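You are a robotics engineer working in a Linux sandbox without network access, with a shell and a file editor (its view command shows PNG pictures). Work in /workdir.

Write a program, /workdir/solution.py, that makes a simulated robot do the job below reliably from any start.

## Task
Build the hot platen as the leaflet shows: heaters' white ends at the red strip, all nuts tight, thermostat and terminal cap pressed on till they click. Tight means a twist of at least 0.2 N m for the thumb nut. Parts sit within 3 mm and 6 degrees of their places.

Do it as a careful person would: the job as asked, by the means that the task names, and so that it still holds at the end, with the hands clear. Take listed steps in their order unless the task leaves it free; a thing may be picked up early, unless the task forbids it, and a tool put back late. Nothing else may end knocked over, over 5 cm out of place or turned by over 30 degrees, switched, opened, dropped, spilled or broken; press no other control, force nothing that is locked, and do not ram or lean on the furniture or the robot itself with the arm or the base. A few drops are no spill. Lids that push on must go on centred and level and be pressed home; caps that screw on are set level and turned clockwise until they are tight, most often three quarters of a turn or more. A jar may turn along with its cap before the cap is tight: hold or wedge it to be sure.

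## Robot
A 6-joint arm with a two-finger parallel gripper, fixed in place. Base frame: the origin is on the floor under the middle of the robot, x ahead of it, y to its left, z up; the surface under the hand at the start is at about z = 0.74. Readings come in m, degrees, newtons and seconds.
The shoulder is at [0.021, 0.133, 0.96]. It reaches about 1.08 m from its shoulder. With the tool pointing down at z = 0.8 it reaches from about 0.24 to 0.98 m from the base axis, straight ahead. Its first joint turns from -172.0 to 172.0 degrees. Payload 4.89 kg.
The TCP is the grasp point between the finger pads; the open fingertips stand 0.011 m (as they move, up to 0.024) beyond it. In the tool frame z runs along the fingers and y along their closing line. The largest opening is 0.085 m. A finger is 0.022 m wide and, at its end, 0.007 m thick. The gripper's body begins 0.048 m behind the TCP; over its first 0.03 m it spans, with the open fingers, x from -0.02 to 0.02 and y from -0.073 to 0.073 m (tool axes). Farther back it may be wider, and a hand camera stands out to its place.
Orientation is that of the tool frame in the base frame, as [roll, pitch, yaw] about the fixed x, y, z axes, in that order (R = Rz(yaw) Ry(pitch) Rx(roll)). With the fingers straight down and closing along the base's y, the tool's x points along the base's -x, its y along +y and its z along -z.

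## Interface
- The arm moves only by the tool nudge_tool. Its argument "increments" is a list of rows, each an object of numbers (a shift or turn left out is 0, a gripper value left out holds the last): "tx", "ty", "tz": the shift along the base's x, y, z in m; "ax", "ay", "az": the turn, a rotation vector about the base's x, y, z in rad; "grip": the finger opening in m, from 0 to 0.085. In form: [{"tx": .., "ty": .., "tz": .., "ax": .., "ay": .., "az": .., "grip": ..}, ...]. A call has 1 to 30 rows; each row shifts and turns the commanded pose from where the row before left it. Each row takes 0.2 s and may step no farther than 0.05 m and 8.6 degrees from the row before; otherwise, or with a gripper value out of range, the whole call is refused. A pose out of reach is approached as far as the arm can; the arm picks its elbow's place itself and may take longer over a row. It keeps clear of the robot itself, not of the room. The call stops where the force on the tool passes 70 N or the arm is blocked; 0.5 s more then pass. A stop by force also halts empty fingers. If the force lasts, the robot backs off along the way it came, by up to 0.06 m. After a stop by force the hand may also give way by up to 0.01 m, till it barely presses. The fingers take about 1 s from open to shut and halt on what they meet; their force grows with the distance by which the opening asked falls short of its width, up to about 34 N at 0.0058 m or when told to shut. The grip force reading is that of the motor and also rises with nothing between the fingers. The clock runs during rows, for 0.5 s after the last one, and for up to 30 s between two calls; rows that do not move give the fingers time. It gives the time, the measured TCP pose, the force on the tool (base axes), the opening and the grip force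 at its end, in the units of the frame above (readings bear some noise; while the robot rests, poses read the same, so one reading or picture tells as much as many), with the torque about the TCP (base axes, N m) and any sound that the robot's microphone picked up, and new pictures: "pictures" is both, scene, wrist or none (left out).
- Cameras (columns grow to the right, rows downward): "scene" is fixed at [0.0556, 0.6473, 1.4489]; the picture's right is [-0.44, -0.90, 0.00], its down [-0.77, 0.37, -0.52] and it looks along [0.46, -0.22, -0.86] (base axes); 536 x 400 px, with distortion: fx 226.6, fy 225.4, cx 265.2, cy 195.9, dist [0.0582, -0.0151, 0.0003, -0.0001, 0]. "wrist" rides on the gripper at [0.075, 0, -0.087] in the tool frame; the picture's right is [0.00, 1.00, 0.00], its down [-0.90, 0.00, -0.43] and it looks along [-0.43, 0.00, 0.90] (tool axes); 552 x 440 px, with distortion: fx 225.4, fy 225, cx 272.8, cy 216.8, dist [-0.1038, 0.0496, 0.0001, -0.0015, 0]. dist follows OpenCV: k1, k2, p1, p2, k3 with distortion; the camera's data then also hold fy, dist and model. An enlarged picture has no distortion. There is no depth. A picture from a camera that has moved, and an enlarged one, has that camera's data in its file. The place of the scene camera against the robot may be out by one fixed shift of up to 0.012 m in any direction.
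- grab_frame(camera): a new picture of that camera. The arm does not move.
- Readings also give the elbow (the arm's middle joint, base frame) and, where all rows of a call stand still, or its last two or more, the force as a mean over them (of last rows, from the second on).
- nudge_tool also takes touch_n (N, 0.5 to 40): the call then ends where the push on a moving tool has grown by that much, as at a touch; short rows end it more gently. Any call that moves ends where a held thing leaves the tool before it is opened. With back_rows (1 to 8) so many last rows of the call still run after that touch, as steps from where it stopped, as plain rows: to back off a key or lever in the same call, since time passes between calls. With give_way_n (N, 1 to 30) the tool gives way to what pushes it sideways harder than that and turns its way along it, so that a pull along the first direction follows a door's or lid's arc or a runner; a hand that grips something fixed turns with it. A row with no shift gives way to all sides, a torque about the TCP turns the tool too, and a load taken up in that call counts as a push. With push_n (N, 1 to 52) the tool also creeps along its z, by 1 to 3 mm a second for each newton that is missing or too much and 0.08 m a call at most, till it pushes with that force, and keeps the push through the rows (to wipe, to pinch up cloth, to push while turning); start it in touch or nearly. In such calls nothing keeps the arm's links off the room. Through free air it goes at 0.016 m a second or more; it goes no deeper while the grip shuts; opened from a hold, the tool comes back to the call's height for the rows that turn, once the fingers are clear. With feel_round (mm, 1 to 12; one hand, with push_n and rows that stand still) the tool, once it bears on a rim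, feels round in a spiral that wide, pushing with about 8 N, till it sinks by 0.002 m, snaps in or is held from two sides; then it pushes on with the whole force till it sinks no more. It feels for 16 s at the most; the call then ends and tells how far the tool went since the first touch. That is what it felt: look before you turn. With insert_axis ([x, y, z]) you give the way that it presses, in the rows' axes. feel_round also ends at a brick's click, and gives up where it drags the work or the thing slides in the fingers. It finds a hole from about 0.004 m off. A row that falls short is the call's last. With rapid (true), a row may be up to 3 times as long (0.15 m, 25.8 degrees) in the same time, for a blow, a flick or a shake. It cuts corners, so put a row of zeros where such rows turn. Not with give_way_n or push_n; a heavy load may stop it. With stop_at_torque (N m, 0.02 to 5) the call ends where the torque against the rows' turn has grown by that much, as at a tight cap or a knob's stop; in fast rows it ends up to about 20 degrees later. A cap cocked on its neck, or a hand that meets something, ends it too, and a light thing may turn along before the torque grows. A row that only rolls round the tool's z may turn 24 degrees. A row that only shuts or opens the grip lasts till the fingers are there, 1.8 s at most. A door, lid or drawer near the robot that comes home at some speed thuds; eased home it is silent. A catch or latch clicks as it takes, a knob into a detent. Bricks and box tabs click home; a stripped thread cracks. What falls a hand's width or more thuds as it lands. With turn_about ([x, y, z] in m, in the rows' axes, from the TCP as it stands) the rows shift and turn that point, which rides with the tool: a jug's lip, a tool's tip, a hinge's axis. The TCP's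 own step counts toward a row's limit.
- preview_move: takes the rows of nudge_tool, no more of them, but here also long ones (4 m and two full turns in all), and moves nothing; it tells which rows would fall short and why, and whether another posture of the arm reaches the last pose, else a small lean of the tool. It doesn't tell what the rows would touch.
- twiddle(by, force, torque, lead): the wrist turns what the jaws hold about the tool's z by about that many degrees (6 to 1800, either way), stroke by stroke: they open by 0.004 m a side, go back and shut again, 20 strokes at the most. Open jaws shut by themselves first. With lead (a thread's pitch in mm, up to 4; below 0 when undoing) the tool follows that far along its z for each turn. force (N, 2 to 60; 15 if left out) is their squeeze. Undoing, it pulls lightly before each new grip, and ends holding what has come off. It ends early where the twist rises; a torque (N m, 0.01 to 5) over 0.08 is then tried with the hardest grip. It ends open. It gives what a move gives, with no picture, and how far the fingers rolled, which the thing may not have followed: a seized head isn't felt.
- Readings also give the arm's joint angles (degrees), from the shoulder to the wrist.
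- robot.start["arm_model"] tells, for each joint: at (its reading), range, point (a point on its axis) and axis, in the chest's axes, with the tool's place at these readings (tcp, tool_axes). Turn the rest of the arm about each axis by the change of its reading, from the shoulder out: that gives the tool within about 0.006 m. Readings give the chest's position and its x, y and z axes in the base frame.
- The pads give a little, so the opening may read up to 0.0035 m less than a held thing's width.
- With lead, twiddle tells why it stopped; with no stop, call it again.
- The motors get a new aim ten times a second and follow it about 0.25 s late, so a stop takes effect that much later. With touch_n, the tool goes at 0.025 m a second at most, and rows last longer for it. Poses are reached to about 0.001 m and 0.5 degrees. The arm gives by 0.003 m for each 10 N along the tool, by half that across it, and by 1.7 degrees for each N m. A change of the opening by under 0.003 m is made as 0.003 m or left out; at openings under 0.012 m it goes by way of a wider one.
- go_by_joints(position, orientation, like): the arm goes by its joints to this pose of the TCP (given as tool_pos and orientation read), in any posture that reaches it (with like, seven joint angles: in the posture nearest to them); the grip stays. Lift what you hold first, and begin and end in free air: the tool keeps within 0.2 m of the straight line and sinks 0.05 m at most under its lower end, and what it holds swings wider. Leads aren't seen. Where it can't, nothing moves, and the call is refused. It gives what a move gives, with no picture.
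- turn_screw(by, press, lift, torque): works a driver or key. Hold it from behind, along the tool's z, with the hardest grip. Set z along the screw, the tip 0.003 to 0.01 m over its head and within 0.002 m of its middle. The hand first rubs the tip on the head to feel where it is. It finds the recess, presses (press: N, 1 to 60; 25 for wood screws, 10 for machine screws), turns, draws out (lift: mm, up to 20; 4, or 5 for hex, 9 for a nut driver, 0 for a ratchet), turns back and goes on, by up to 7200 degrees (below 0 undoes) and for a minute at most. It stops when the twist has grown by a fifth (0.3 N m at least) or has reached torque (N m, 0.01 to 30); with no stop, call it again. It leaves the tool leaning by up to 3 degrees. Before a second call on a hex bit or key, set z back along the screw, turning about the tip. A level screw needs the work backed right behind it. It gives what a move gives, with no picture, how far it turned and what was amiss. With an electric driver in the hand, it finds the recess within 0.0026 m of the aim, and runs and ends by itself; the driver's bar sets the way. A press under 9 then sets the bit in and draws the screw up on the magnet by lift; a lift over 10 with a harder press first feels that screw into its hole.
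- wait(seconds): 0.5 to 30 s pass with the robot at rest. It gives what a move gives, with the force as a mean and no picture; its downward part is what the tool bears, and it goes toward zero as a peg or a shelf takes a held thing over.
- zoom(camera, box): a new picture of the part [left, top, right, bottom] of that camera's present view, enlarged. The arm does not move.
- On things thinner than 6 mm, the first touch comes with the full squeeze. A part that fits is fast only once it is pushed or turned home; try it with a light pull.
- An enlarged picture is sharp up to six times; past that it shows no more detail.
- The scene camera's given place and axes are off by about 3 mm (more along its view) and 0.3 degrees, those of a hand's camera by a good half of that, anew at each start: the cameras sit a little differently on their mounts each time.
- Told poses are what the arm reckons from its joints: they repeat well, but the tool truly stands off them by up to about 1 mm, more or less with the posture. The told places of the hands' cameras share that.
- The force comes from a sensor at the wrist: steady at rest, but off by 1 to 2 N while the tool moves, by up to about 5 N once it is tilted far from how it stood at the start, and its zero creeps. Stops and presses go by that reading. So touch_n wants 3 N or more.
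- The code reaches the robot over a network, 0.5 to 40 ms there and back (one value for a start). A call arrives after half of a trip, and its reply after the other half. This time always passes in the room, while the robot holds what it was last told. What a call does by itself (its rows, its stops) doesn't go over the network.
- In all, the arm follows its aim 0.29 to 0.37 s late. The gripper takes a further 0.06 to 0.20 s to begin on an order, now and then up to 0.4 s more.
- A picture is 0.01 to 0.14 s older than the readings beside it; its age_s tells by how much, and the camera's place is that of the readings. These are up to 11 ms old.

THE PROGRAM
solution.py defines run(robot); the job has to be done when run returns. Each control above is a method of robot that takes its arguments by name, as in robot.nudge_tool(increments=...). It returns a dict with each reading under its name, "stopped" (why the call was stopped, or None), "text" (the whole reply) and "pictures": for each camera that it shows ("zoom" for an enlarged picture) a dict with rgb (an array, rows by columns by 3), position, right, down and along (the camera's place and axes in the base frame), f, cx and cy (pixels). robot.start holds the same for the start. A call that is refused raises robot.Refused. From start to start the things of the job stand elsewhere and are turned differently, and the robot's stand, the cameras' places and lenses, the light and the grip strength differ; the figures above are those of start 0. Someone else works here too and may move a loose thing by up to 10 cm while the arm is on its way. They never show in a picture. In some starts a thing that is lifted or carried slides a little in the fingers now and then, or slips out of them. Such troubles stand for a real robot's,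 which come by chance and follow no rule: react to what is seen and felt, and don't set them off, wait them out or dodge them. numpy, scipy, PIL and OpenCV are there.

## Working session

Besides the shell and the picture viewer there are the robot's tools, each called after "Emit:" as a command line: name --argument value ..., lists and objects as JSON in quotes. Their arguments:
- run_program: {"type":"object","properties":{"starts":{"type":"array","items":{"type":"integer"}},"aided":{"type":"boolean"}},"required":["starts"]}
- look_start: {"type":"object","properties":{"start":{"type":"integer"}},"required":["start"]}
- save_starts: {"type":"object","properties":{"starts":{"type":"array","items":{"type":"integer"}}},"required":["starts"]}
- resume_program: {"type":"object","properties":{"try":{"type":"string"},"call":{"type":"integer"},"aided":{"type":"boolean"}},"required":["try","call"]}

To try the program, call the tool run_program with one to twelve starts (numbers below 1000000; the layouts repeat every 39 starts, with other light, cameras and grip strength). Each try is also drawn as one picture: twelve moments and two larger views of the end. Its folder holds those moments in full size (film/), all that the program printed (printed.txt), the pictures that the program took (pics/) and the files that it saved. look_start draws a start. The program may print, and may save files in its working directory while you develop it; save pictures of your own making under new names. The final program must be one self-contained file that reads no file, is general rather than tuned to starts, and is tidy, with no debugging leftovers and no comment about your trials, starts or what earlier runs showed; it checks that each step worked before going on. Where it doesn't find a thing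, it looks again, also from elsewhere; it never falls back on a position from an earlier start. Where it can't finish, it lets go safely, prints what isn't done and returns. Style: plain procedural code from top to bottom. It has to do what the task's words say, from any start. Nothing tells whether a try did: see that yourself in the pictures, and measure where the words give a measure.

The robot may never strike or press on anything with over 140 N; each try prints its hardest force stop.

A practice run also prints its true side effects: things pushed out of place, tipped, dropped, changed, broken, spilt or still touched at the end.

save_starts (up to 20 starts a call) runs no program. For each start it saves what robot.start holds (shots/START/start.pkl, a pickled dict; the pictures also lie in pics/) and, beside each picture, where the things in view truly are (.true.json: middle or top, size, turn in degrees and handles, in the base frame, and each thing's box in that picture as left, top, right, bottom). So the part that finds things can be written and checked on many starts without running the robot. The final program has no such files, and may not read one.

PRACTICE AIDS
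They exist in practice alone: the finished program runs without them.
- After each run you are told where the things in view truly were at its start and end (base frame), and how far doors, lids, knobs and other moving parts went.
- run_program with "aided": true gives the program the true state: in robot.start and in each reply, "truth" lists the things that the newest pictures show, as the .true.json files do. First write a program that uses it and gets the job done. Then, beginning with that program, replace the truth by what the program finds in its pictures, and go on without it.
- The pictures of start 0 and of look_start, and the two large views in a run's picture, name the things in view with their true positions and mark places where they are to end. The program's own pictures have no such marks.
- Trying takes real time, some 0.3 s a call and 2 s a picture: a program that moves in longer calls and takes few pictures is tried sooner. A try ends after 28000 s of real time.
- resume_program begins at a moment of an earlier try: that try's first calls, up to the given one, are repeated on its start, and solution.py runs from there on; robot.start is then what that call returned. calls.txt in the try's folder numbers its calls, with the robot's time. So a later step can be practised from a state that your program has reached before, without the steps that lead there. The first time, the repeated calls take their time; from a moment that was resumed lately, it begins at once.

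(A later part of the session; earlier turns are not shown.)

```bash
cd /workdir && cat src/g_*.py src/h_*.py
```

```text
# ---------------------------------------------------------------- looking for the base and the parts

def table_bearings(picture):
    """The bearings between which the fixed camera sees the blue table within reach."""
    view = make_view(picture)
    colours = log_colours(cv2.GaussianBlur(view["image"], (0, 0), 1.5))
    spots = on_level(view, np.stack(np.meshgrid(*map(np.arange, colours.shape[1::-1])), -1), TABLE) - STATE["shoulder"]
    radius = np.hypot(spots[..., 0], spots[..., 1])
    blue = colours[..., 1] - colours[..., 0]
    table = ndimage.binary_opening((radius > 0.5) & (radius < 1.1) & (blue > np.median(blue) + 0.15))
    if not table.any():
        return bearing_of(STATE["tool"][:3, 3]) + np.array([-50, 50])
    labels = ndimage.label(table)[0]
    sizes = np.bincount(labels.ravel(), table.ravel())
    tint = np.median(colours[labels == np.argmax(sizes)], axis=0)[:2]
    table &= (sizes[labels] > 0.15 * sizes.max()) & (np.linalg.norm(colours[..., :2] - tint, axis=2) < 0.07)
    return np.percentile(heading(spots[table].T), [1, 99])


def stand_over(point, height=0.31, aside=0, across=None):
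    """Puts the camera that high over a point, short of the leaflet, and aside (across that heading, if given)."""
    bearing = bearing_of(point)
    yaw = bearing + (90 if last_joint(STATE["tool"]) < 0 else -90)
    to_platen = STATE["base"][:3, 3] - point if aside and not free_seats("cover") else UP
    if 0.08 < np.linalg.norm(to_platen) < 0.135 and towards(yaw) @ to_platen < -0.02:
        yaw += 180
    way = towards(yaw if across is None else across + 90)
    way *= -np.sign(way @ (towards(yaw) + towards(bearing)))
    eye = STATE["shoulder"] + min(radius_of(point), 0.78) * towards(bearing) + aside * way
    eye[2] = TABLE + height
    tip = np.clip(np.degrees(np.arctan2(radius_of(point) - radius_of(eye), height)) - 25, 0, 35)
    turn = spin("zyz", [-bearing, -tip, bearing]) @ tool_turn(yaw, -10)
    travel(pose(eye - turn @ STATE["mount"][:3, 3], turn), grip=None if len(STATE["load"]) else 0.085)


def overview(point):
    stand_over(point)
    return look(carry(pose(point, spin("z", bearing_of(point))), cuboid((-190, 190), (-160, 160), (0,))), 0)


def survey(radii, spare):
    """Takes pictures of the whole table, along arcs of these radii that end spare degrees beyond its ends."""
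    low, high = STATE["bearings"] + [-spare, spare]
    bearings = np.linspace(low, high, int((high - low) / 14) + 2)
    points, views = [], []
    for radius in radii:
        if abs(bearing_of(STATE["tool"][:3, 3]) - bearings[0]) > abs(high - low) / 2:
            bearings = bearings[::-1]
        for bearing in bearings:
            points.append(STATE["shoulder"] * [1, 1, 0] + radius * towards(bearing) + TABLE * UP)
            views.append(overview(points[-1]))
    STATE.setdefault("table_tint", np.median([bluest_colour(view)[:2] for view in views], axis=0))
    STATE["survey"] = [top_view(view, point, 0.26) for view, point in zip(views, points)]


def on_base(seat):
    return pose(np.array(seat[:3]) * MM, spin("z", seat[3]))


def seat_pose(seat):
    return STATE["base"] @ on_base(seat)


def free_seats(kind):
    return [seat for seat in SEATS[kind] if (kind, seat) not in STATE["placed"]]


def over_platen(points, margin=0.01):
    local = np.abs(carry(inverse(STATE["base"]), points)) - margin
    return (local[..., 0] < 0.085) & (local[..., 1] < 0.075)


def patch_point(top, spot, kind):
    """Follows the ray to a patch in a top view till it meets the platen or the table."""
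    view = top["view"]
    pixel = project(view, spot)
    lift = max(patch_middle(kind)[2], 0.012)
    if kind != "base":
        ground = ground_round(spot)
        for height in np.arange(0.1, 0, -0.002):
            point = on_level(view, pixel, TABLE + height + (lift if kind == "cover" else 0.008))
            if heights_at(ground, point[None])[0, 0] >= height:
                return point
    return on_level(view, pixel, TABLE + lift)


def built_in(kind, top, spot):
    """Whether a patch belongs to the base or to a part that is already in its seat."""
    if kind == "base":
        return False
    own = [carry(seat_pose(seat), patch_middle(other)) for other, seat in STATE["placed"] if other == kind]
    if kind == "nut":
        own.append(carry(STATE["base"], np.array((*TERMINAL, 77)) * MM))
    view = top["view"]
    return any(apart(on_level(view, project(view, spot), point[2]), point) < 0.01 for point in own)


def in_a_seat(kind, place):
    """Whether a measured pose is that of a part which has been placed already."""
    offsets = [inverse(seat_pose(seat)) @ place for other, seat in STATE["placed"] if other == kind]
    return any(np.all(np.abs(offset[:3, 3]) < [0.03 if kind in LONG else 0.005, 0.004, 0.005])
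               and (kind in ROUND or abs(offset[1, 0]) < 0.05) for offset in offsets)


def buried(kind, place):
    """Whether a pose would have a small part inside or under what has been built."""
    middle = carry(place, patch_middle(kind))
    return kind in ROUND and np.min(heights_at(ground_round(middle), middle + ring(7, 0))[:, 0]) > middle[2] - TABLE


def sightings(tops, kind):
    """The loose parts of a kind in these top views, the likeliest first: (middle, heading)."""
    marks = [(*patch, top) for top in tops for patch in patches(top, kind)]
    found = []
    for strength, spot, angle, top in sorted(marks, key=lambda mark: -mark[0])[:24]:
        middle = patch_point(top, spot, kind)
        if among(middle, STATE["rejected"] + [other for _, other, _ in found]) or built_in(kind, top, spot):
            continue
        if bare_share(top, spot, kind) > 0.2 or (kind != "base" and over_platen(middle, 0.08)):
            place, score = identify([top["view"]], kind, middle, angle)
            if score + 0.3 * strength > 0.56 and not buried(kind, place):
                found.append((score + 0.3 * strength, middle, angle))
    return [sighting[1:] for sighting in sorted(found, key=lambda sighting: -sighting[0])]


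def crossing(rays):
    """The point nearest to some lines, each given by two points."""
    across = [np.eye(3) - np.outer(unit(b - a), unit(b - a)) for a, b in rays]
    return np.linalg.solve(sum(across), sum(m @ a for m, (a, _) in zip(across, rays)))


def laid_flat(kind, place):
    """Takes the small errors out of the measured pose of a thing that rests on the table."""
    if kind == "heater" or abs(lowest(kind, place)) > 5 * MM:
        return place
    if tilt_of(place) < (8 if kind in ROUND else 3):
        return pose([*place[:2, 3], TABLE], spin("z", heading(place[:3, 0])))
    return shifted(place, -lowest(kind, place) * UP) if kind in ROUND else place


def turned_by_its_bore(place):
    """Looks along a lying cap to tell which of its ends is open. Returns its pose."""
    stand_over(place[:3, 3], 0.2, 0.13, heading(place[:3, 2]) + 90)
    view = look(carry(place, points_of("cap")), 0.01)
    ways = [fit([view], SHAPES["cap"], way, (2, 2, 2, 5, 5, 0))[0]
            for way in (place, place @ pose([0, 0, 0.018], spin("x", 180)))]
    return max(ways, key=lambda way: open_end([view], way))


def inspect(kind, point):
    """Looks for a part at and round a point, and measures it from two sides. Returns its pose and the top views."""
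    def glance(centre):
        top = top_view(overview(centre), centre)
        return top, sorted(sightings([top], kind), key=lambda sighting: apart(sighting[0], centre))

    wide, seen = glance(point)
    if seen and apart(seen[0][0], point) > 0.04:
        point = seen[0][0]
        nearer, again = glance(point)
        shows = again and apart(again[0][0], point) < 0.04
        wide, seen = (nearer, again) if shows else (top_view(wide["view"], point), seen)
    STATE["leads"] += [middle for middle, _ in seen[1:] if not among(middle, STATE["leads"])]
    for middle, angle in seen[:2]:
        stand_over(middle, 0.225, 0.08, angle if kind in LONG else None)
        ends = [middle + side * PATCHES[kind][3][0] * MM * towards(angle) for side in (-1, 1)]
        close = top_view(look(ends, {"base": 0.14, "cover": 0.11}.get(kind, 0.035)), point)
        eyes = [camera_pose(top["view"])[:3, 3] for top in (wide, close)]
        guesses = [crossing([(eyes[0], middle), (eyes[1], spot)]) for _, spot, _ in patches(close, kind)]
        guesses = sorted((g for g in guesses if np.linalg.norm(g - middle) < (0.03 if kind in ROUND else 0.06)),
                         key=lambda g: np.linalg.norm(g - middle))
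        views = [wide["view"], close["view"]]
        place, score = best_of(identify(views, kind, guess, angle) for guess in guesses[:1] + [middle])
        place = fit_ends(views, kind, place, place, 3)[0]
        borne_out = fit(views[1:], SHAPES[kind], place, np.zeros(6), (0.7,))[1] > 0.35
        loose = not in_a_seat(kind, place) and not buried(kind, place)
        if score > 0.52 and borne_out and loose and marks_score(views, kind, place) > -0.2:
            if kind == "cap" and LYING[0] < tilt_of(place) < LYING[1]:
                place = turned_by_its_bore(place)
            return laid_flat(kind, place), [wide, close]
        STATE["rejected"].append(middle)
    return None


def list_leads(kind):
    """Starts afresh with the places where the last survey shows parts of a kind."""
    STATE["rejected"] = []
    STATE["leads"] = [middle for middle, _ in sightings(STATE["survey"], kind)]


def search(kind):
    """Finds a loose part: where it was last seen, else on the platen, else by looking over the table again."""
    for radii, spare in (((0.6, 0.92), -3), ((0.48, 0.75, 1.0), 10), (None, None)):
        if kind != "base":
            STATE["leads"].append(STATE["base"][:3, 3])
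        for _ in range(12):
            found = STATE["leads"] and inspect(kind, STATE["leads"].pop(0))
            if found:
                return found
        if radii:
            survey(radii, spare)
            list_leads(kind)
    return None


def calibrate():
    """Looks at the base from four sides, and fits its pose together with the camera's mount."""
    middle = carry(STATE["base"], [0, 0, 0.03])
    views = []
    for yaw, lean in ((90, 0), (0, -20), (0, 20), (-90, 0))[::1 if last_joint(STATE["tool"]) < 0 else -1]:
        turn = tool_turn(bearing_of(middle) + yaw, lean)
        sight = turn @ STATE["mount"][:3, :3] @ spin("x", 10)[:, 2]
        travel(pose(middle - 0.25 * sight - turn @ STATE["mount"][:3, 3], turn))
        views.append(look(carry(STATE["base"], points_of("base")), 0.008))
    reaches = (7, 5, 3, 2, 1, 0.7, 0.5)
    STATE["base"], score = fit(views, SHAPES["base"], STATE["base"], (5, 5, 1.5, 0, 0, 3), reaches, calibrate=True)
    return score > 0.45


def find_base():
    for _ in range(3):
        STATE["mount_error"] = np.zeros(6)
        list_leads("base")
        found = search("base")
        if not found:
            return False
        STATE["base"] = pose([*found[0][:2, 3], TABLE], spin("z", heading(found[0][:3, 0])))
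        if calibrate():
            return True
    return False


def platen_shapes():
    """The outlines by which the platen shows as it is now."""
    marks = ("thermostat", "sensor") if free_seats("cover") else ("cover",)
    shapes = [dict(s, points=carry(on_base(seat), s["points"]))
              for kind, seat in STATE["placed"] if kind in marks for s in SHAPES[kind]]
    return shapes + (SHAPES["base"] if free_seats("sensor") else PLATE if free_seats("cover") else [])


def fit_platen(view, guess):
    """Fits the platen from a guess that may be a little or some way off. Returns its pose and the score."""
    solids = [carry(guess @ on_base(seat), points_of(kind))
              for kind, seat in STATE["placed"] if kind in ("bar", "block", "spacer", "nut")]
    view = hide_behind(view, solids + [carry(view["tool"], STATE["load"])] * (len(STATE["load"]) > 0))
    best = guess, 0.0
    for freedom, reaches in (((1, 1, 0, 0, 0, 0.5), (1.5, 1)), ((4, 4, 0, 0, 0, 2), (4, 2.5, 1.5)),
                             ((10, 10, 0, 0, 0, 6), (14, 10, 6, 4, 2, 1))):
        if best[1] < 0.75:
            best = best_of([best, fit([view], platen_shapes(), guess, freedom, reaches + (0.7, 0.5))])
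    return best


def track_base():
    """Measures the platen afresh from where the hand is, since it slides easily. Tells whether it was there."""
    view = look(carry(STATE["base"], np.vstack([s["points"] for s in platen_shapes()])), 0.004)
    place, score = fit_platen(view, STATE["base"])
    if score > 0.45:
        STATE["base"] = place
    return score > 0.45


def recover_base():
    """Finds the platen again wherever it has been moved, by the big part that lies on top or by its red strip."""
    big = [(kind, seat) for kind, seat in STATE["placed"] if kind in (*SLABS, "cover")]
    kind, last = ([("base", (0, 0, 0, 0))] + big)[-1]
    before = STATE["base"]
    stand_over(before[:3, 3])
    view = look(before[:3, 3], 0.25)
    level = last[2] * MM + patch_middle(kind)[2]
    guesses = [before]
    for _, spot, angle in patches(top_view(view, before[:3, 3], 0.26, level), kind):
        place = identify([view], kind, spot, angle)[0]
        for seat, turn in product(SEATS.get(kind, [last]), (0, 180)):
            guess = place @ pose(turn=spin("z", turn)) @ inverse(on_base(seat))
            if angle_between(guess[:3, 0], before[:3, 0]) < 70:
                guesses.append(pose([*guess[:2, 3], before[2, 3]], spin("z", heading(guess[:3, 0]))))
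    place, score = best_of(fit_platen(view, guess) for guess in guesses)
    if score > 0.45:
        STATE["base"] = place
    return score > 0.45


# ---------------------------------------------------------------- choosing where and how to grip and to let go

def clutter(tops, kind, place):
    """Heights for all but the part itself that these top views show: flat things, small things, and big ones."""
    wide = tops[0]
    taken = wide["seen"] & ~over_platen(wide["spots"])
    for top in tops:
        taken &= ~(top["bare"] | covered_by(top, carry(place, points_of(kind))))
    taken = ndimage.binary_opening(taken, np.ones((2, 2)))
    depth = ndimage.distance_transform_edt(taken | ~wide["seen"]) * CELL
    big = (depth > 0.07) & taken
    flat = np.max([likeness(wide["tint"], tint, 0.2) for tint in (WOOD, COPPER, PALE_GREEN)], axis=0) > 0.5
    heights = np.where(flat, 0.011, 0.02) * taken
    if big.any():
        heights = np.maximum(heights, 2 * depth * taken * (ndimage.distance_transform_edt(~big) * CELL < 0.08))
    return heights


def ground_round(point, loose=None):
    """Height maps round a point, a cell to the mm: the platen, loose things, and both with a margin."""
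    corner = point[:2] - 0.2
    firm = np.zeros((400, 400), np.float32)
    solids = [carry(STATE["base"], solid) for solid in BASE_SOLIDS]
    solids += [carry(seat_pose(seat), s["points"] * (1, 0.5 if kind == "heater" else 1, 1))
               for kind, seat in STATE["placed"] for s in SHAPES[kind]]
    for solid in sorted(solids, key=lambda points: points[:, 2].max()):
        cells = cv2.convexHull(np.int32((solid[:, :2] - corner) / MM + 0.5))
        cv2.fillConvexPoly(firm, cells, solid[:, 2].max() - TABLE)
    loose = np.zeros_like(firm) if loose is None else cv2.resize(np.float32(loose), (400, 400), interpolation=0)
    near = cv2.dilate(np.maximum(firm, loose), cv2.getStructuringElement(cv2.MORPH_ELLIPSE, (11, 11)))
    return {"corner": corner, "layers": np.pad(np.stack([firm, loose, near], -1), ((1, 1), (1, 1), (0, 0)))}


def heights_at(ground, points):
    cells = np.clip(np.int32((points[:, :2] - ground["corner"]) / MM + 1.5), 0, 401)
    return ground["layers"][cells[:, 1], cells[:, 0]]


def hand_points(opening):
    """Points all over the hand, its camera and the wrist, in the tool frame."""
    pieces = hand_pieces(opening) + [cuboid((45, 98), (-30, 30), (-120, -80))]
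    shares = np.arange(4)[:, None] / 6
    points = [(piece[:, None, None] * shares + piece[None, :, None] * (1 - shares)).reshape(-1, 3) for piece in pieces]
    points += [ring(54 if z > -120 else 46, z) for z in range(-78, -250, -11)]
    return np.unique(np.round(np.vstack(points), 4), axis=0)


def crowding(tool, hand, ground):
    """What it costs to have the hand there: endless if it meets the table or the platen."""
    points = carry(tool, hand)
    depths = heights_at(ground, points) - (points[:, 2:] - TABLE)
    if depths[:, 0].max() > MM:
        return np.inf
    return np.sum(np.clip(depths[:, 1:] / 0.004, 0, 1) * [1, 0.05])


def lean_of(tool):
    return angle_between(tool[:3, 2], -UP)


def grasps(kind, place):
    """The tool poses that grip a part where it lies, each with a cost for leaning, being off its middle or shallow."""
    if kind in LONG or LYING[0] < tilt_of(place) < LYING[1]:
        yaws = heading(place[:3, 0 if kind in LONG else 2]) + np.array([0, 180])
    else:
        yaws = range(0, 360, 15)
    pinches = [(roll, 5) for roll in ((0, -4, 4, -8, 8) if kind in LONG else (0,))]
    if kind == "heater" and over_platen(place[:3, 3]):
        # Between two seats it can be had only slantwise, or by its very top.
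        pinches += [*product((22, -22), (3, 2)), (0, 0), (0, -1), (0, -2)]
    offsets = (8, 16, 24, 32, 42, 52, 58) if kind in LONG else (2, 4, 6)
    reach = finger_reach(width_of(kind))
    tips = cuboid((-11, 11), np.array([-1, 1]) * (GRIPS[kind][0] / 2 + 11), (5,))
    band = carry(place, cuboid((0,), (0,), GRIPS[kind][1] + np.arange(-4, 5)))
    floor = TABLE + 0.0017 + max(lowest(kind, place), 0) * (kind in ROUND)
    found = []
    for yaw, lean, (roll, depth) in product(yaws, (0, -5, 5, -10, 10, -20, 20, -30, 30, -45, 45, -55, -62), pinches):
        turn = tool_turn(yaw, lean) @ spin("x", roll)
        askew = 0.6 * abs(roll) + (5 - depth) ** 2 if kind in LONG else 30 * abs(turn[:, 1] @ place[:3, 2])
        for offset in (0, *offsets, *np.negative(offsets)):
            points = band + offset * MM * (place[:3, 0] if kind in LONG else towards(yaw))
            spot = np.r_[points[4, :2], max(points[4, 2], floor - np.min(tips @ turn[2]))]
            tool = pose(spot - turn[:, 2] * (reach - depth * MM), turn)
            pinched = carry(inverse(tool), points if kind in LONG else band)
            missed = np.sum((np.abs(pinched[:, 0]) > 0.0105) | (pinched[:, 2] > reach))
            if missed < 6 or kind in LONG:
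                found.append((0.08 * abs(lean) + askew + 6 * abs(offset) / offsets[-1] + 1.5 * missed, tool))
    return sorted(found, key=lambda grasp: grasp[0])


def as_gripped(kind, held):
    """A part's pose in the tool frame once the pads have centred it and turned it square to them."""
    position = held[:3, 3] * [1, 0, 1]
    if kind == "cover":
        return pose(position, held[:3, :3])
    axis = unit(held[:3, 0 if kind in LONG else 2] * [1, 0, 1])
    side = np.array([0, -np.sign(axis[0]) or 1, 0])
    if kind in LONG:
        return pose(position, np.stack([axis, side, np.cross(axis, side)], 1))
    return pose(position, np.stack([np.cross(side, axis), side, axis], 1))


def plan_release(kind, held, start, targets, ground, limit=np.inf):
    """The best of the tool poses that put a held part at one of the targets: (cost, target's number, pose)."""
    count = 24 if kind in ROUND else 2 if kind in SLABS else 1
    turns = spin("z", np.arange(count)[:, None] * 360 / count)
    best = limit, None, None
    for number, target in enumerate(targets):
        leans = np.degrees(np.arccos(np.clip(-(turns @ held[2, :3]) @ target[2, :3], -1, 1)))
        costs = 0.5 * number + 0.35 * tilt_of(target) + 0.1 * leans
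        for choice in np.flatnonzero((leans < 65) & (costs < best[0])):
            tool = target @ pose(turn=turns[choice]) @ inverse(held)
            if costs[choice] < best[0] and within_reach(tool):
                cost = costs[choice] + abs(last_joint(tool)) / 150 + abs(last_joint(tool) - last_joint(start)) / 200
                cost += 15 * apart(carry(tool, STATE["mount"][:3, 3]), np.mean(targets, axis=0)[:3, 3])
                if cost < best[0]:
                    best = min(best, (cost + crowding(tool, STATE["hands"][kind], ground), number, tool),
                               key=lambda plan: plan[0])
    return best


def overlap(kind, tool, other):
    """How nearly the fingertips come down on the same spots in two grasps, from 0 to 1."""
    tips = [(0, side * (width_of(kind) / 2 + 0.006), 0.022) for side in (-1, 1)]
    return max(0, 1 - min(apart(a, b) for a, b in product(carry(tool, tips), carry(other, tips))) / 0.028)


def plan_grasp(kind, place, ground, targets, target_ground):
    """The best way to bring a part to one of the targets: (cost, pose to grip at, target's number, pose to let go)."""
    best = np.inf, None, None, None
    for cost, tool in grasps(kind, place):
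        if cost >= best[0]:
            break
        cost += sum(20 * overlap(kind, tool, other) for other in STATE["failed"])
        if cost < best[0] and within_reach(tool):
            cost += abs(last_joint(tool)) / 100 + crowding(tool, STATE["hands"][kind], ground)
            if cost < best[0]:
                held = as_gripped(kind, inverse(tool) @ place)
                more, number, goal = plan_release(kind, held, tool, targets, target_ground, best[0] - cost)
                if goal is not None:
                    best = cost + more, tool, number, goal
    return best


def aligned(kind, held, target, tool):
    """The tool pose that puts a held part at a target, with the part turned about as it is at the given one."""
    turn = heading((inverse(target) @ tool @ held)[:3, 0])
    return target @ pose(turn=spin("z", turn if kind in ROUND else 180 * round(turn / 180))) @ inverse(held)


def resting_places(kind, place):
    """Looks for bare table near a part, well within reach. Returns poses just over it, and the ground there."""
    point = place[:3, 3]
    stand_over(point)
    view = look(point, 0.5)
    top = top_view(view, point, 0.36)
    angle = heading(place[:3, 0]) if kind == "cover" else bearing_of(point) + 90
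    size = (90, 80) if kind == "cover" else (30, 30) if kind in ROUND else PATCHES[kind][3]
    free = top["bare"] | covered_by(top, carry(place, points_of(kind)), 4)
    taken = cv2.filter2D(np.float32(~free), -1, stencil(*size, angle, -99, 99 + 25), borderType=cv2.BORDER_REPLICATE)
    radius = np.linalg.norm((top["spots"] - STATE["shoulder"])[..., :2], axis=2)
    cost = 20 * taken + np.linalg.norm(top["spots"] - point, axis=2) + 20 * np.maximum(radius - 0.87, 0)
    cost += 2 * np.maximum(0.25 - np.linalg.norm(top["spots"] - STATE["base"][:3, 3], axis=2), 0)
    spot = top["spots"].reshape(-1, 3)[np.argmin(cost)]
    tilts = (90,) if kind == "sensor" else (0, 90, 180) if kind in ROUND else (0,)
    turns = [spin("yz", [tilt, angle + more]) for tilt in tilts for more in (0, 180)]
    places = [pose(spot - turn @ patch_middle(kind), turn) for turn in turns]
    places = [shifted(rest, (2 * MM - lowest(kind, rest)) * UP) for rest in places]
    return places, ground_round(spot, clutter([top_view(view, spot)], kind, place))


def plan_way(kind, place, ground, targets):
    """Plans a grasp for the seats, or for resting places if the part is toppled or hard to seat as it lies."""
    plan = np.inf, None, None, None
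    if kind == "sensor" or tilt_of(place) < STANDING[1]:
        plan = plan_grasp(kind, place, ground, targets, ground_round(STATE["base"][:3, 3]))
    if plan[0] < 14:
        return plan, []
    rests, rest_ground = resting_places(kind, place)
    detour = plan_grasp(kind, place, ground, rests, rest_ground)
    return (detour, rests) if detour[0] + 8 < plan[0] else (plan, [])


def plan_shove(kind, place, ground, way, length, height):
    """The best stroke of the shut fingers that moves a part along a level way: (cost, first pose, last pose)."""
    middle = carry(place, patch_middle(kind))
    extent = (carry(place, points_of(kind)) - middle) @ way
    ahead = middle + np.outer(extent.max() + np.linspace(0, length, 8), way)
    ahead[:, 2] = TABLE + lowest(kind, place) + 2 * MM
    hand, best = hand_points(0), (np.inf, None, None)
    for swing, lean, side in product((0, -8, 8, -16, 16, 90, -90, 180), (0, -20, -45, -55), (0, -4, 4, -8, 8)):
        turn = tool_turn(heading(way) + swing, lean)
        tips = cuboid((-11, 11), (-7, 7), (24,)) @ turn.T
        spot = middle + (extent.min() - 0.012 - np.max(tips @ way)) * way + side * MM * np.cross(UP, way)
        spot[2] = TABLE + height - tips[:, 2].min()
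        stroke = [pose(spot + share * (length + 0.012) * way, turn) for share in np.linspace(0, 1, 5)]
        cost = 0.08 * abs(lean) + 0.4 * abs(side) + 3 * min(crowding(np.eye(4), ahead, ground), 10)
        if cost < best[0] and within_reach(stroke[0]) and within_reach(stroke[-1]):
            cost += abs(last_joint(stroke[0])) / 100 + sum(crowding(tool, hand, ground) for tool in stroke)
            best = min(best, (cost, stroke[0], stroke[-1]), key=lambda plan: plan[0])
    return best
```

```bash
cd /workdir && cat src/i_*.py
```

```text
# ---------------------------------------------------------------- handling a part

def holding(kind):
    return -4 * MM < STATE["opening"] - width_of(kind) < 2.5 * MM


def let_go(kind):
    set_grip(width_of(kind) + 6 * MM)
    STATE["load"] = np.zeros((0, 3))
    rise(0.045)


def fit_nearby(view, kind, guess, freedom, others=()):
    """Fits a part that should be at or near a pose, or less likely at one of the others. Returns its pose, or None."""
    fits = [fit_part([view], kind, guess, freedom, reaches) for reaches in (NARROW, WIDE)]
    fits += [(place, score - 0.06) for place, score in (fit_part([view], kind, p, freedom, WIDE) for p in others)]
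    place, score = fit_ends([view], kind, best_of(fits)[0], guess)
    return place if score > (0.55 if kind in (*SLABS, "cover") else 0.3) else None


def refit(kind, place):
    """Looks at a resting part and fits it again, free to shift and turn on what it rests on."""
    upward = np.abs(place[2, :3])
    freedom = 0.4 + 3 * np.r_[np.sqrt(np.maximum(1 - upward ** 2, 0)), upward]
    return fit_nearby(look(carry(place, points_of(kind)), 0.012), kind, place, freedom)


def take(kind, place, tool):
    """Grips a part and lifts it. Returns its pose in the tool frame, or None."""
    tried_here = among(tool[:3, 3], [other[:3, 3] for other in STATE["failed"]])
    STATE["failed"].append(tool)
    if travel(drawn_in(shifted(tool, 0.035 * UP)), grip=width_of(kind) + 7 * MM):
        return None
    now = refit(kind, place)
    if now is not None:
        tool, place = now @ inverse(place) @ tool, now
    elif not tried_here:
        return None
    move(drawn_in(shifted(tool, 0.022 * UP)), tool, step=0.005, touch_n=7)
    if np.linalg.norm(difference(tool, STATE["tool"])[:3]) < 3 * MM:
        set_grip(0)
        if holding(kind):
            held = as_gripped(kind, inverse(STATE["tool"]) @ place)
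            STATE["load"] = carry(held, points_of(kind))
            STATE["failed"].pop()
            rise(0.03)
            return held
        if tried_here and STATE["opening"] < 3 * MM:
            STATE["rejected"].append(carry(place, patch_middle(kind)))
    let_go(kind)
    return None


def measure_held(kind, held):
    """Fits a part where it is in the fingers, since it may have slid down or turned between the pads."""
    view = look(carry(STATE["tool"] @ held, points_of(kind)), 0.01)
    guess, pads = view["tool"] @ held, view["tool"] @ pose([0, 0, 0.015])
    best = fit_part([view], kind, guess, (1.5, 1, 0.5, 0.7, 0.7, 0 if kind in ROUND else 2), (3, 2, 1, 0.7, 0.5))
    freedom = (0.3, 1, 4, 1, 1, 0) if kind in ROUND else (4, 1, 4, 1, 7, 1) if kind == "heater" else (4, 4, 4, 4, 6, 6)
    reaches, doubt, enough = ((14, 10, 7), 0.03, 1) if kind in SLABS else ((7,), 0.12, 0.7)
    if kind in ROUND:
        # A small part looks much the same lower down as nearer to the camera's side, and sliding is the likelier.
        slid = fit_part([view], kind, guess, freedom, (3, 2, 1, 0.7, 0.5))
        best = slid if slid[0][2, 3] < guess[2, 3] - 1.2 * MM else best
    for drop, turn in ((0, 0), (4, 0), (8, 0), (0, -7), (0, 7), (0, -18), (0, 18))[:3 if kind in ROUND else None]:
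        start = shifted(pads @ pose(turn=spin("y", turn)) @ inverse(pads) @ guess, -drop * MM * UP)
        place, score = fit_part([view], kind, start, freedom, (*reaches, *WIDE, 0.5))
        if place[2, 3] < guess[2, 3] + MM or kind not in ROUND:
            best = best_of([best, (place, score - doubt)])
        if best[1] > enough:
            break
    held = inverse(view["tool"]) @ fit_ends([view], kind, best[0], guess)[0]
    STATE["load"] = carry(held, points_of(kind))
    return held


def set_down(kind, tool):
    """Lowers what the hand holds till it rests, and lets go."""
    travel(drawn_in(shifted(tool, 0.025 * UP)))
    move(shifted(tool, -3 * MM * UP), step=0.004, touch_n=5)
    let_go(kind)


def aim_at(kind, seat):
    """A seat's pose, corrected by a close look at the stud or terminal that the part goes on to."""
    target = seat_pose(seat)
    if kind not in PEGS:
        return target
    view = look(carry(target, PEGS[kind]["points"]), 0.01)
    place, score = fit([view], [PEGS[kind]], target, (1, 1, 0, 0, 0, 0), (1.5, 1, 0.7, 0.5))
    return place if score > 0.45 else target


def skirt_platen(goal):
    """Carries a small part round the platen's near side to a corner, not over the gaps between the heaters."""
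    here, there = (carry(inverse(STATE["base"]), tool[:3, 3]) for tool in (STATE["aim"], goal))
    side = np.sign(there[0]) * 0.115
    corners = [(-side, max(here[1], -0.105)), (-side, -0.105)] * bool(here[0] * side < 0 and here[1] > -0.09)
    corners += [(side, -0.105)] * bool(abs(here[0] - side) > 0.02 and (corners or here[1] < -0.075))
    stops = [pose(carry(STATE["base"], (x, y, 0.125)), goal[:3, :3]) for x, y in corners + [(side, there[1])]]
    return travel(stops[0]) or move(*map(drawn_in, stops))


def line_up(kind, held, seat, goal):
    """Brings a held part just over its seat. Returns the part's pose in the hand and the tool's goal, or None."""
    over = (ENTRIES[kind][0] + 28) * MM * UP
    found_again = False
    for _ in range(4):
        if goal is None or travel(shifted(goal, over)) or not holding(kind):
            break
        held = measure_held(kind, held)
        if kind == "cover" or track_base() or found_again:
            better = aligned(kind, held, aim_at(kind, seat), goal)
            if alike(goal, better, 0.008, 5):
                near = shifted(better, over - 0.024 * UP)
                move(near, step=0.012)
                settle(near, carry(held, cuboid((-72, 72) if kind in (*SLABS, "cover") else (0,), (0,), (0,))))
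                return held, better
        else:
            found_again = recover_base()
            if not found_again:
                break
        goal = plan_release(kind, held, goal, [seat_pose(seat)], ground_round(STATE["base"][:3, 3]))[2]
    return held, None


def lower(kind, goal):
    """Lowers a part from just over its seat, feeling for the way where it catches. Tells whether it found it."""
    def above():
        return STATE["tool"][2, 3] - goal[2, 3]

    entry, found = np.array(ENTRIES[kind]) * MM
    if move(shifted(STATE["aim"], -min(8 * MM, entry) * UP), step=0.0015, touch_n=4):
        found += np.clip(above() - entry, 0, 3 * MM)
    for newtons, radius in ((5, 1.5), (5, 3), (8, 1.5), (16, 0)):
        move(shifted(STATE["aim"], -(above() + MM) * UP), step=0.003, touch_n=5)
        caught = above()
        if caught > 2 * MM and holding(kind):
            push(newtons)
        if above() > max(found, caught - MM) and holding(kind) and radius and kind != "heater":
            push(8, feel_round=radius)
        if above() < found or not holding(kind) or kind == "heater":
            break
    return above() < found and holding(kind)


def press_home(*forces):
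    """Pushes harder and harder till there is a click."""
    for newtons in forces:
        push(newtons)
        if STATE["clicked"]:
            return


def put(kind, held, seat, goal):
    """Puts a held part in a seat and lets go. Returns None, or the part's pose in the hand if it is still there."""
    for _ in range(3):
        held, goal = line_up(kind, held, seat, goal)
        if goal is None:
            break
        STATE["clicked"] = False
        if lower(kind, goal) or (kind in CLICKING and STATE["clicked"]):
            if kind in CLICKING:
                press_home(20, 32)
            if kind == "heater":
                rise(MM)
            let_go(kind)
            return None
        rise(0.02)
    return held


def lay_flat(kind, place, ground):
    """Grips a slab that stands on its edge by its faces, tips it and lets it topple. Tells whether it got hold."""
    middle, thickness = carry(place, patch_middle(kind)), 2 * patch_middle(kind)[2]
    hand, plans = hand_points(thickness + 5 * MM), []
    for turn, lean, roll in product((0, 180), (0, -20, -45), (47, -47)):
        tool = pose(middle + (width_of(kind) / 2 - 0.001) * UP, tool_turn(heading(place[:3, 0]) + turn, lean))
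        tool = shifted(tool, -0.019 * tool[:3, 2])
        tipped = pose(middle) @ twist(np.r_[0, 0, 0, np.radians(roll) * place[:3, 0]]) @ pose(-middle) @ tool
        sunk = lowest(kind, place) - lowest(kind, tipped @ inverse(tool) @ place)
        tipped = shifted(tipped, (sunk + 1.5 * MM) * UP)
        if within_reach(tool) and within_reach(tipped):
            plans.append((0.08 * abs(lean) + crowding(tool, hand, ground) + crowding(tipped, hand, ground), tool, tipped))
    cost, tool, tipped = min(plans, key=lambda plan: plan[0], default=(np.inf, None, None))
    if cost > 50 or travel(drawn_in(shifted(tool, 0.03 * UP)), grip=thickness + 12 * MM):
        return False
    if not move(tool, step=0.005, touch_n=7):
        set_grip(0)
    gripped = abs(STATE["opening"] - thickness) < 4 * MM
    if gripped:
        move(shifted(tool, 0.01 * UP), shifted(tipped, 0.01 * UP), step=0.006)
        move(tipped, step=0.003, touch_n=4)
    set_grip(thickness + 5 * MM)
    move(STATE["aim"] @ pose([0, 0, -0.025]), step=0.005)
    rise(0.04)
    return gripped


def pick_out(kind, place, ground):
    """Pinches the top of a part that lies between the heaters, and sets it on the plate's bare end."""
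    middle = carry(inverse(STATE["base"]) @ place, patch_middle(kind))
    spot = carry(STATE["base"], [*middle[:2], 0.028 + finger_reach(width_of(kind))])
    tools = [pose(spot + aside * MM * towards(yaw), tool_turn(yaw))
             for yaw in heading(STATE["base"][:3, 0]) + np.array([0, 180, 90, -90]) for aside in (0, -4, 4, -7, 7)]
    tools = [tool for tool in tools if within_reach(tool) and crowding(tool, STATE["hands"][kind], ground) < np.inf]
    if not tools or travel(shifted(tools[0], 0.006 * UP), grip=width_of(kind) + 6 * MM):
        return False
    move(shifted(tools[0], -0.004 * UP), step=0.001, touch_n=4)
    set_grip(0)
    gripped = STATE["opening"] > 6 * MM
    if gripped:
        way = STATE["base"][:3, :2] @ ([np.sign(middle[0]) * 0.072, 0] - middle[:2])
        start = STATE["aim"]
        lifted = shifted(start, 0.016 * UP)
        move(lifted, shifted(lifted, way), shifted(start, way), step=0.005, touch_n=6)
    let_go(kind)
    return gripped


def shove(kind, place, ground):
    """Moves a part that can't be gripped where it is: draws it in if it is far, else slides it out."""
    middle = carry(place, patch_middle(kind))
    along = towards(heading(place[:3, 0]))
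    across = np.cross(UP, along)
    low = lowest(kind, place)
    if radius_of(middle) > 0.9:
        inward = -towards(bearing_of(middle))
        strokes = [(np.sign(across @ inward) * across if kind in LONG else inward, 0.06, low + 0.003)]
    else:
        ways = [along, -along] if kind in LONG else [STATE["base"][:3, :3] @ towards(45 * k) for k in range(8)]
        ways.sort(key=lambda way: way @ (STATE["base"][:3, 3] - middle))
        strokes = [(way, length, low + 0.004) for length in (0.06 if kind in LONG else 0.034, 0.02) for way in ways]
    plans = [plan_shove(kind, place, ground, *stroke) for stroke in strokes]
    _, first, last = plans[np.argmin([plan[0] + 25 * number / len(plans) for number, plan in enumerate(plans)])]
    STATE["failed"].clear()
    if first is None or travel(drawn_in(shifted(first, 0.035 * UP)), grip=0):
        STATE["rejected"].append(middle)
        return
    if not move(first, step=0.005, touch_n=7):
        move(last, step=0.005, touch_n=8)
        STATE["leads"][0] = middle + difference(first, STATE["tool"])[:3]
        move(changed(STATE["aim"], 0.1 * difference(last, first)))
    rise(0.04)


# ---------------------------------------------------------------- finishing and checking a part in its seat

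def offset_in_seat(kind, seat, above=0.0):
    """Looks at a seat. Returns where the part is in the seat's frame, or None if no part shows there."""
    target = seat_pose(seat)
    guess = shifted(target, above * UP)
    for again in (False, True):
        if again:
            stand_over(target[:3, 3], 0.23, 0.04)
            track_base()
        view = look(carry(guess, points_of(kind)), 0.012)
        freedom = (3, 1, 1, 0, 1, 1) if kind == "heater" else (0.7, 0.7, 3, 1.5, 1.5, 0.7)
        propped = [guess @ pose(0.004 * UP, spin("y", slope)) for slope in (-3, 0, 3) if kind in SLABS]
        place = fit_nearby(view, kind, guess, freedom, propped)
        if place is not None and marks_score([view], kind, place) > -0.18:
            return inverse(target) @ place
    return None


def upright_over(kind, seat, offset, height):
    """A tool pose with the fingertips that high over the foot of a round part in its seat."""
    spot = carry(seat_pose(seat) @ offset, [0, 0, height]) + finger_reach(width_of(kind)) * UP
    tools = [with_last_joint(spot, -UP, joint) for joint in range(-90, 91, 15)]
    ground = ground_round(spot)
    return min(tools, key=lambda tool: crowding(tool, STATE["hands"][kind], ground)
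               + abs(last_joint(tool) - last_joint(STATE["tool"])) / 200)


def press_on_top(kind, seat, offset):
    tool = upright_over(kind, seat, offset, points_of(kind)[:, 2].max())
    travel(shifted(tool, 0.02 * UP), grip=0)
    move(shifted(tool, 0.005 * UP), step=0.01)
    move(shifted(tool, -0.004 * UP), step=0.002, touch_n=5)
    press_home(25, 38, 52)
    rise(0.045)
    set_grip(width_of(kind) + 6 * MM)


def tighten(seat, offset):
    """Turns a nut down its stud. Tells whether the twist rose to the torque."""
    tool = upright_over("nut", seat, offset, 0.005)
    travel(shifted(tool, 0.02 * UP), grip=width_of("nut") + 8 * MM)
    settle(shifted(tool, 0.02 * UP), np.zeros((1, 3)))
    move(shifted(STATE["aim"], -0.02 * UP), step=0.004, touch_n=7)
    stopped = "" if STATE["tool"][2, 3] - tool[2, 3] < 4 * MM else "blocked"
    for _ in range(3):
        stopped = stopped or call("twiddle", by=1800, force=20, torque=NUT_TORQUE, lead=1.0)
    rise(0.045)
    return "rose to the torque" in stopped


def make_fast(kind, seat):
    """Presses or tightens a part that has been put in its seat, and checks how it sits. Tells whether it is done."""
    fast = kind != "nut" and (kind not in CLICKING or STATE["clicked"])
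    for turn in range(5):
        if kind != "cover":
            track_base()
        offset = offset_in_seat(kind, seat, 0.0 if fast else 0.003)
        if offset is None or np.abs(offset[:2, 3]).max() > (5 if kind == "cover" else 2.6) * MM or tilt_of(offset) > 5:
            return False
        if offset[2, 3] < 2 * MM and (fast or kind in CLICKING and turn):
            return True
        if kind == "nut" and offset[2, 3] < 0.009:
            fast = tighten(seat, offset)
        elif kind in CLICKING and turn < 2:
            press_on_top(kind, seat, offset)
            fast = STATE["clicked"]
        else:
            return False
    return False


def finish(kind, seat):
    """Books a part as placed if it can be made fast in that seat."""
    STATE["placed"].append((kind, seat))
    done = make_fast(kind, seat)
    if not done:
        STATE["placed"].pop()
    return done


# ---------------------------------------------------------------- the job

def add_part(kind, place, tops):
    """Brings a loose part to a seat, or at least a step nearer. Tells whether it filled a seat."""
    seats = free_seats(kind)
    targets = [seat_pose(seat) for seat in seats]
    STATE["clicked"] = False
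    for seat, target in zip(seats, targets):
        right_way = kind not in ("heater", "cover") or angle_between(place[:3, 0], target[:3, 0]) < 10
        low = abs(place[2, 3] - target[2, 3]) < (0.009 if kind in ("nut", *CLICKING) else 0.003)
        if apart(place[:3, 3], target[:3, 3]) < 0.005 and low and right_way and finish(kind, seat):
            return True
    STATE["leads"].insert(0, carry(place, patch_middle(kind)))
    ground = ground_round(tops[0]["middle"], clutter(tops, kind, place))
    if kind in SLABS and tilt_of(place) > LYING[0]:
        if not lay_flat(kind, place, ground):
            shove(kind, place, ground)
        return False

    (cost, tool, number, goal), rests = plan_way(kind, place, ground, targets)
    failures = len(STATE["failed"])
    crowded = np.inf if tool is None else crowding(tool, STATE["hands"][kind], ground)
    if crowded > (10 if failures else 45) or failures > 2:
        among_heaters = kind in ROUND and over_platen(place[:3, 3], -0.035) and lowest(kind, place) < 0.024
        if not (among_heaters and pick_out(kind, place, ground)):
            shove(kind, place, ground)
        return False
    held = take(kind, place, tool)
    if held is None:
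        return False

    if holding(kind) and rests:
        place = rests[number]
        held = measure_held(kind, held)
        STATE["leads"][0] = carry(place, patch_middle(kind))
        return set_down(kind, aligned(kind, held, place, goal))
    if holding(kind) and kind == "spacer" and not over_platen(place[:3, 3]):
        skirt_platen(goal)
    if holding(kind):
        held = put(kind, held, seats[number], goal)
        if held is None:
            STATE["leads"][0] = targets[number][:3, 3]
            return finish(kind, seats[number])
    if STATE["opening"] > 3 * MM:
        STATE["failed"].append(tool)
        return set_down(kind, place @ inverse(held))
    STATE["leads"][0] = STATE["tool"][:3, 3] * [1, 1, 0] + TABLE * UP
    return let_go(kind)


def recheck():
    """After a mishap, strikes off the parts that lie loose in their seats and are no longer there."""
    for kind, seat in list(STATE["placed"]):
        exposed = {"heater": len(free_seats("bar")) == 2, "sensor": bool(free_seats("cover"))}.get(kind)
        if exposed and not make_fast(kind, seat):
            STATE["placed"].remove((kind, seat))


def assemble():
    """Works through the leaflet's steps, and stops at the first that can't be done."""
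    kind, setbacks = None, 0
    for _ in range(80):
        due = [other for other in SEATS if free_seats(other)]
        if due and kind != due[0]:
            kind = due[0]
            list_leads(kind)
        found = due and setbacks < 14 and search(kind)
        if not found:
            return
        if add_part(kind, *found):
            if setbacks:
                recover_base()
                recheck()
            STATE["failed"].clear()
            STATE["leads"] = [lead for lead in STATE["leads"] if not over_platen(lead)]
            setbacks = 0
        else:
            setbacks += 1
            recover_base()


def run(robot):
    start = robot.start
    STATE.clear()
    STATE.update(robot=robot, lens=start["pictures"]["wrist"], mount_error=np.zeros(6), load=np.zeros((0, 3)),
                 shoulder=np.add(start["chest position"], start["arm_model"]["point"][0]), clicked=False,
                 hands={kind: hand_points(width_of(kind) + 6 * MM) for kind in SEATS}, placed=[], failed=[])
    take_in(start)
    STATE.update(aim=STATE["tool"], mount=inverse(STATE["tool"]) @ told_pose(STATE["lens"]),
                 bearings=table_bearings(start["pictures"]["scene"]))
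    try:
        rise(TABLE + 0.21 - STATE["aim"][2, 3])
        survey((0.6, 0.92), -8)
        if find_base():
            assemble()
    except robot.Refused as refusal:
        print(f"The robot refused a call: {refusal}")
    if len(STATE["load"]):
        move(shifted(STATE["aim"], (TABLE - STATE["aim"][2, 3]) * UP), step=0.004, touch_n=5)
        set_grip(STATE["opening"] + 6 * MM)
    rise(max(TABLE + 0.21 - STATE["aim"][2, 3], 0))
    missing = [f"{kind} ({len(free_seats(kind))})" for kind in SEATS if free_seats(kind)]
    print("Not done: " + ", ".join(missing) if missing else "The platen is built.")
```

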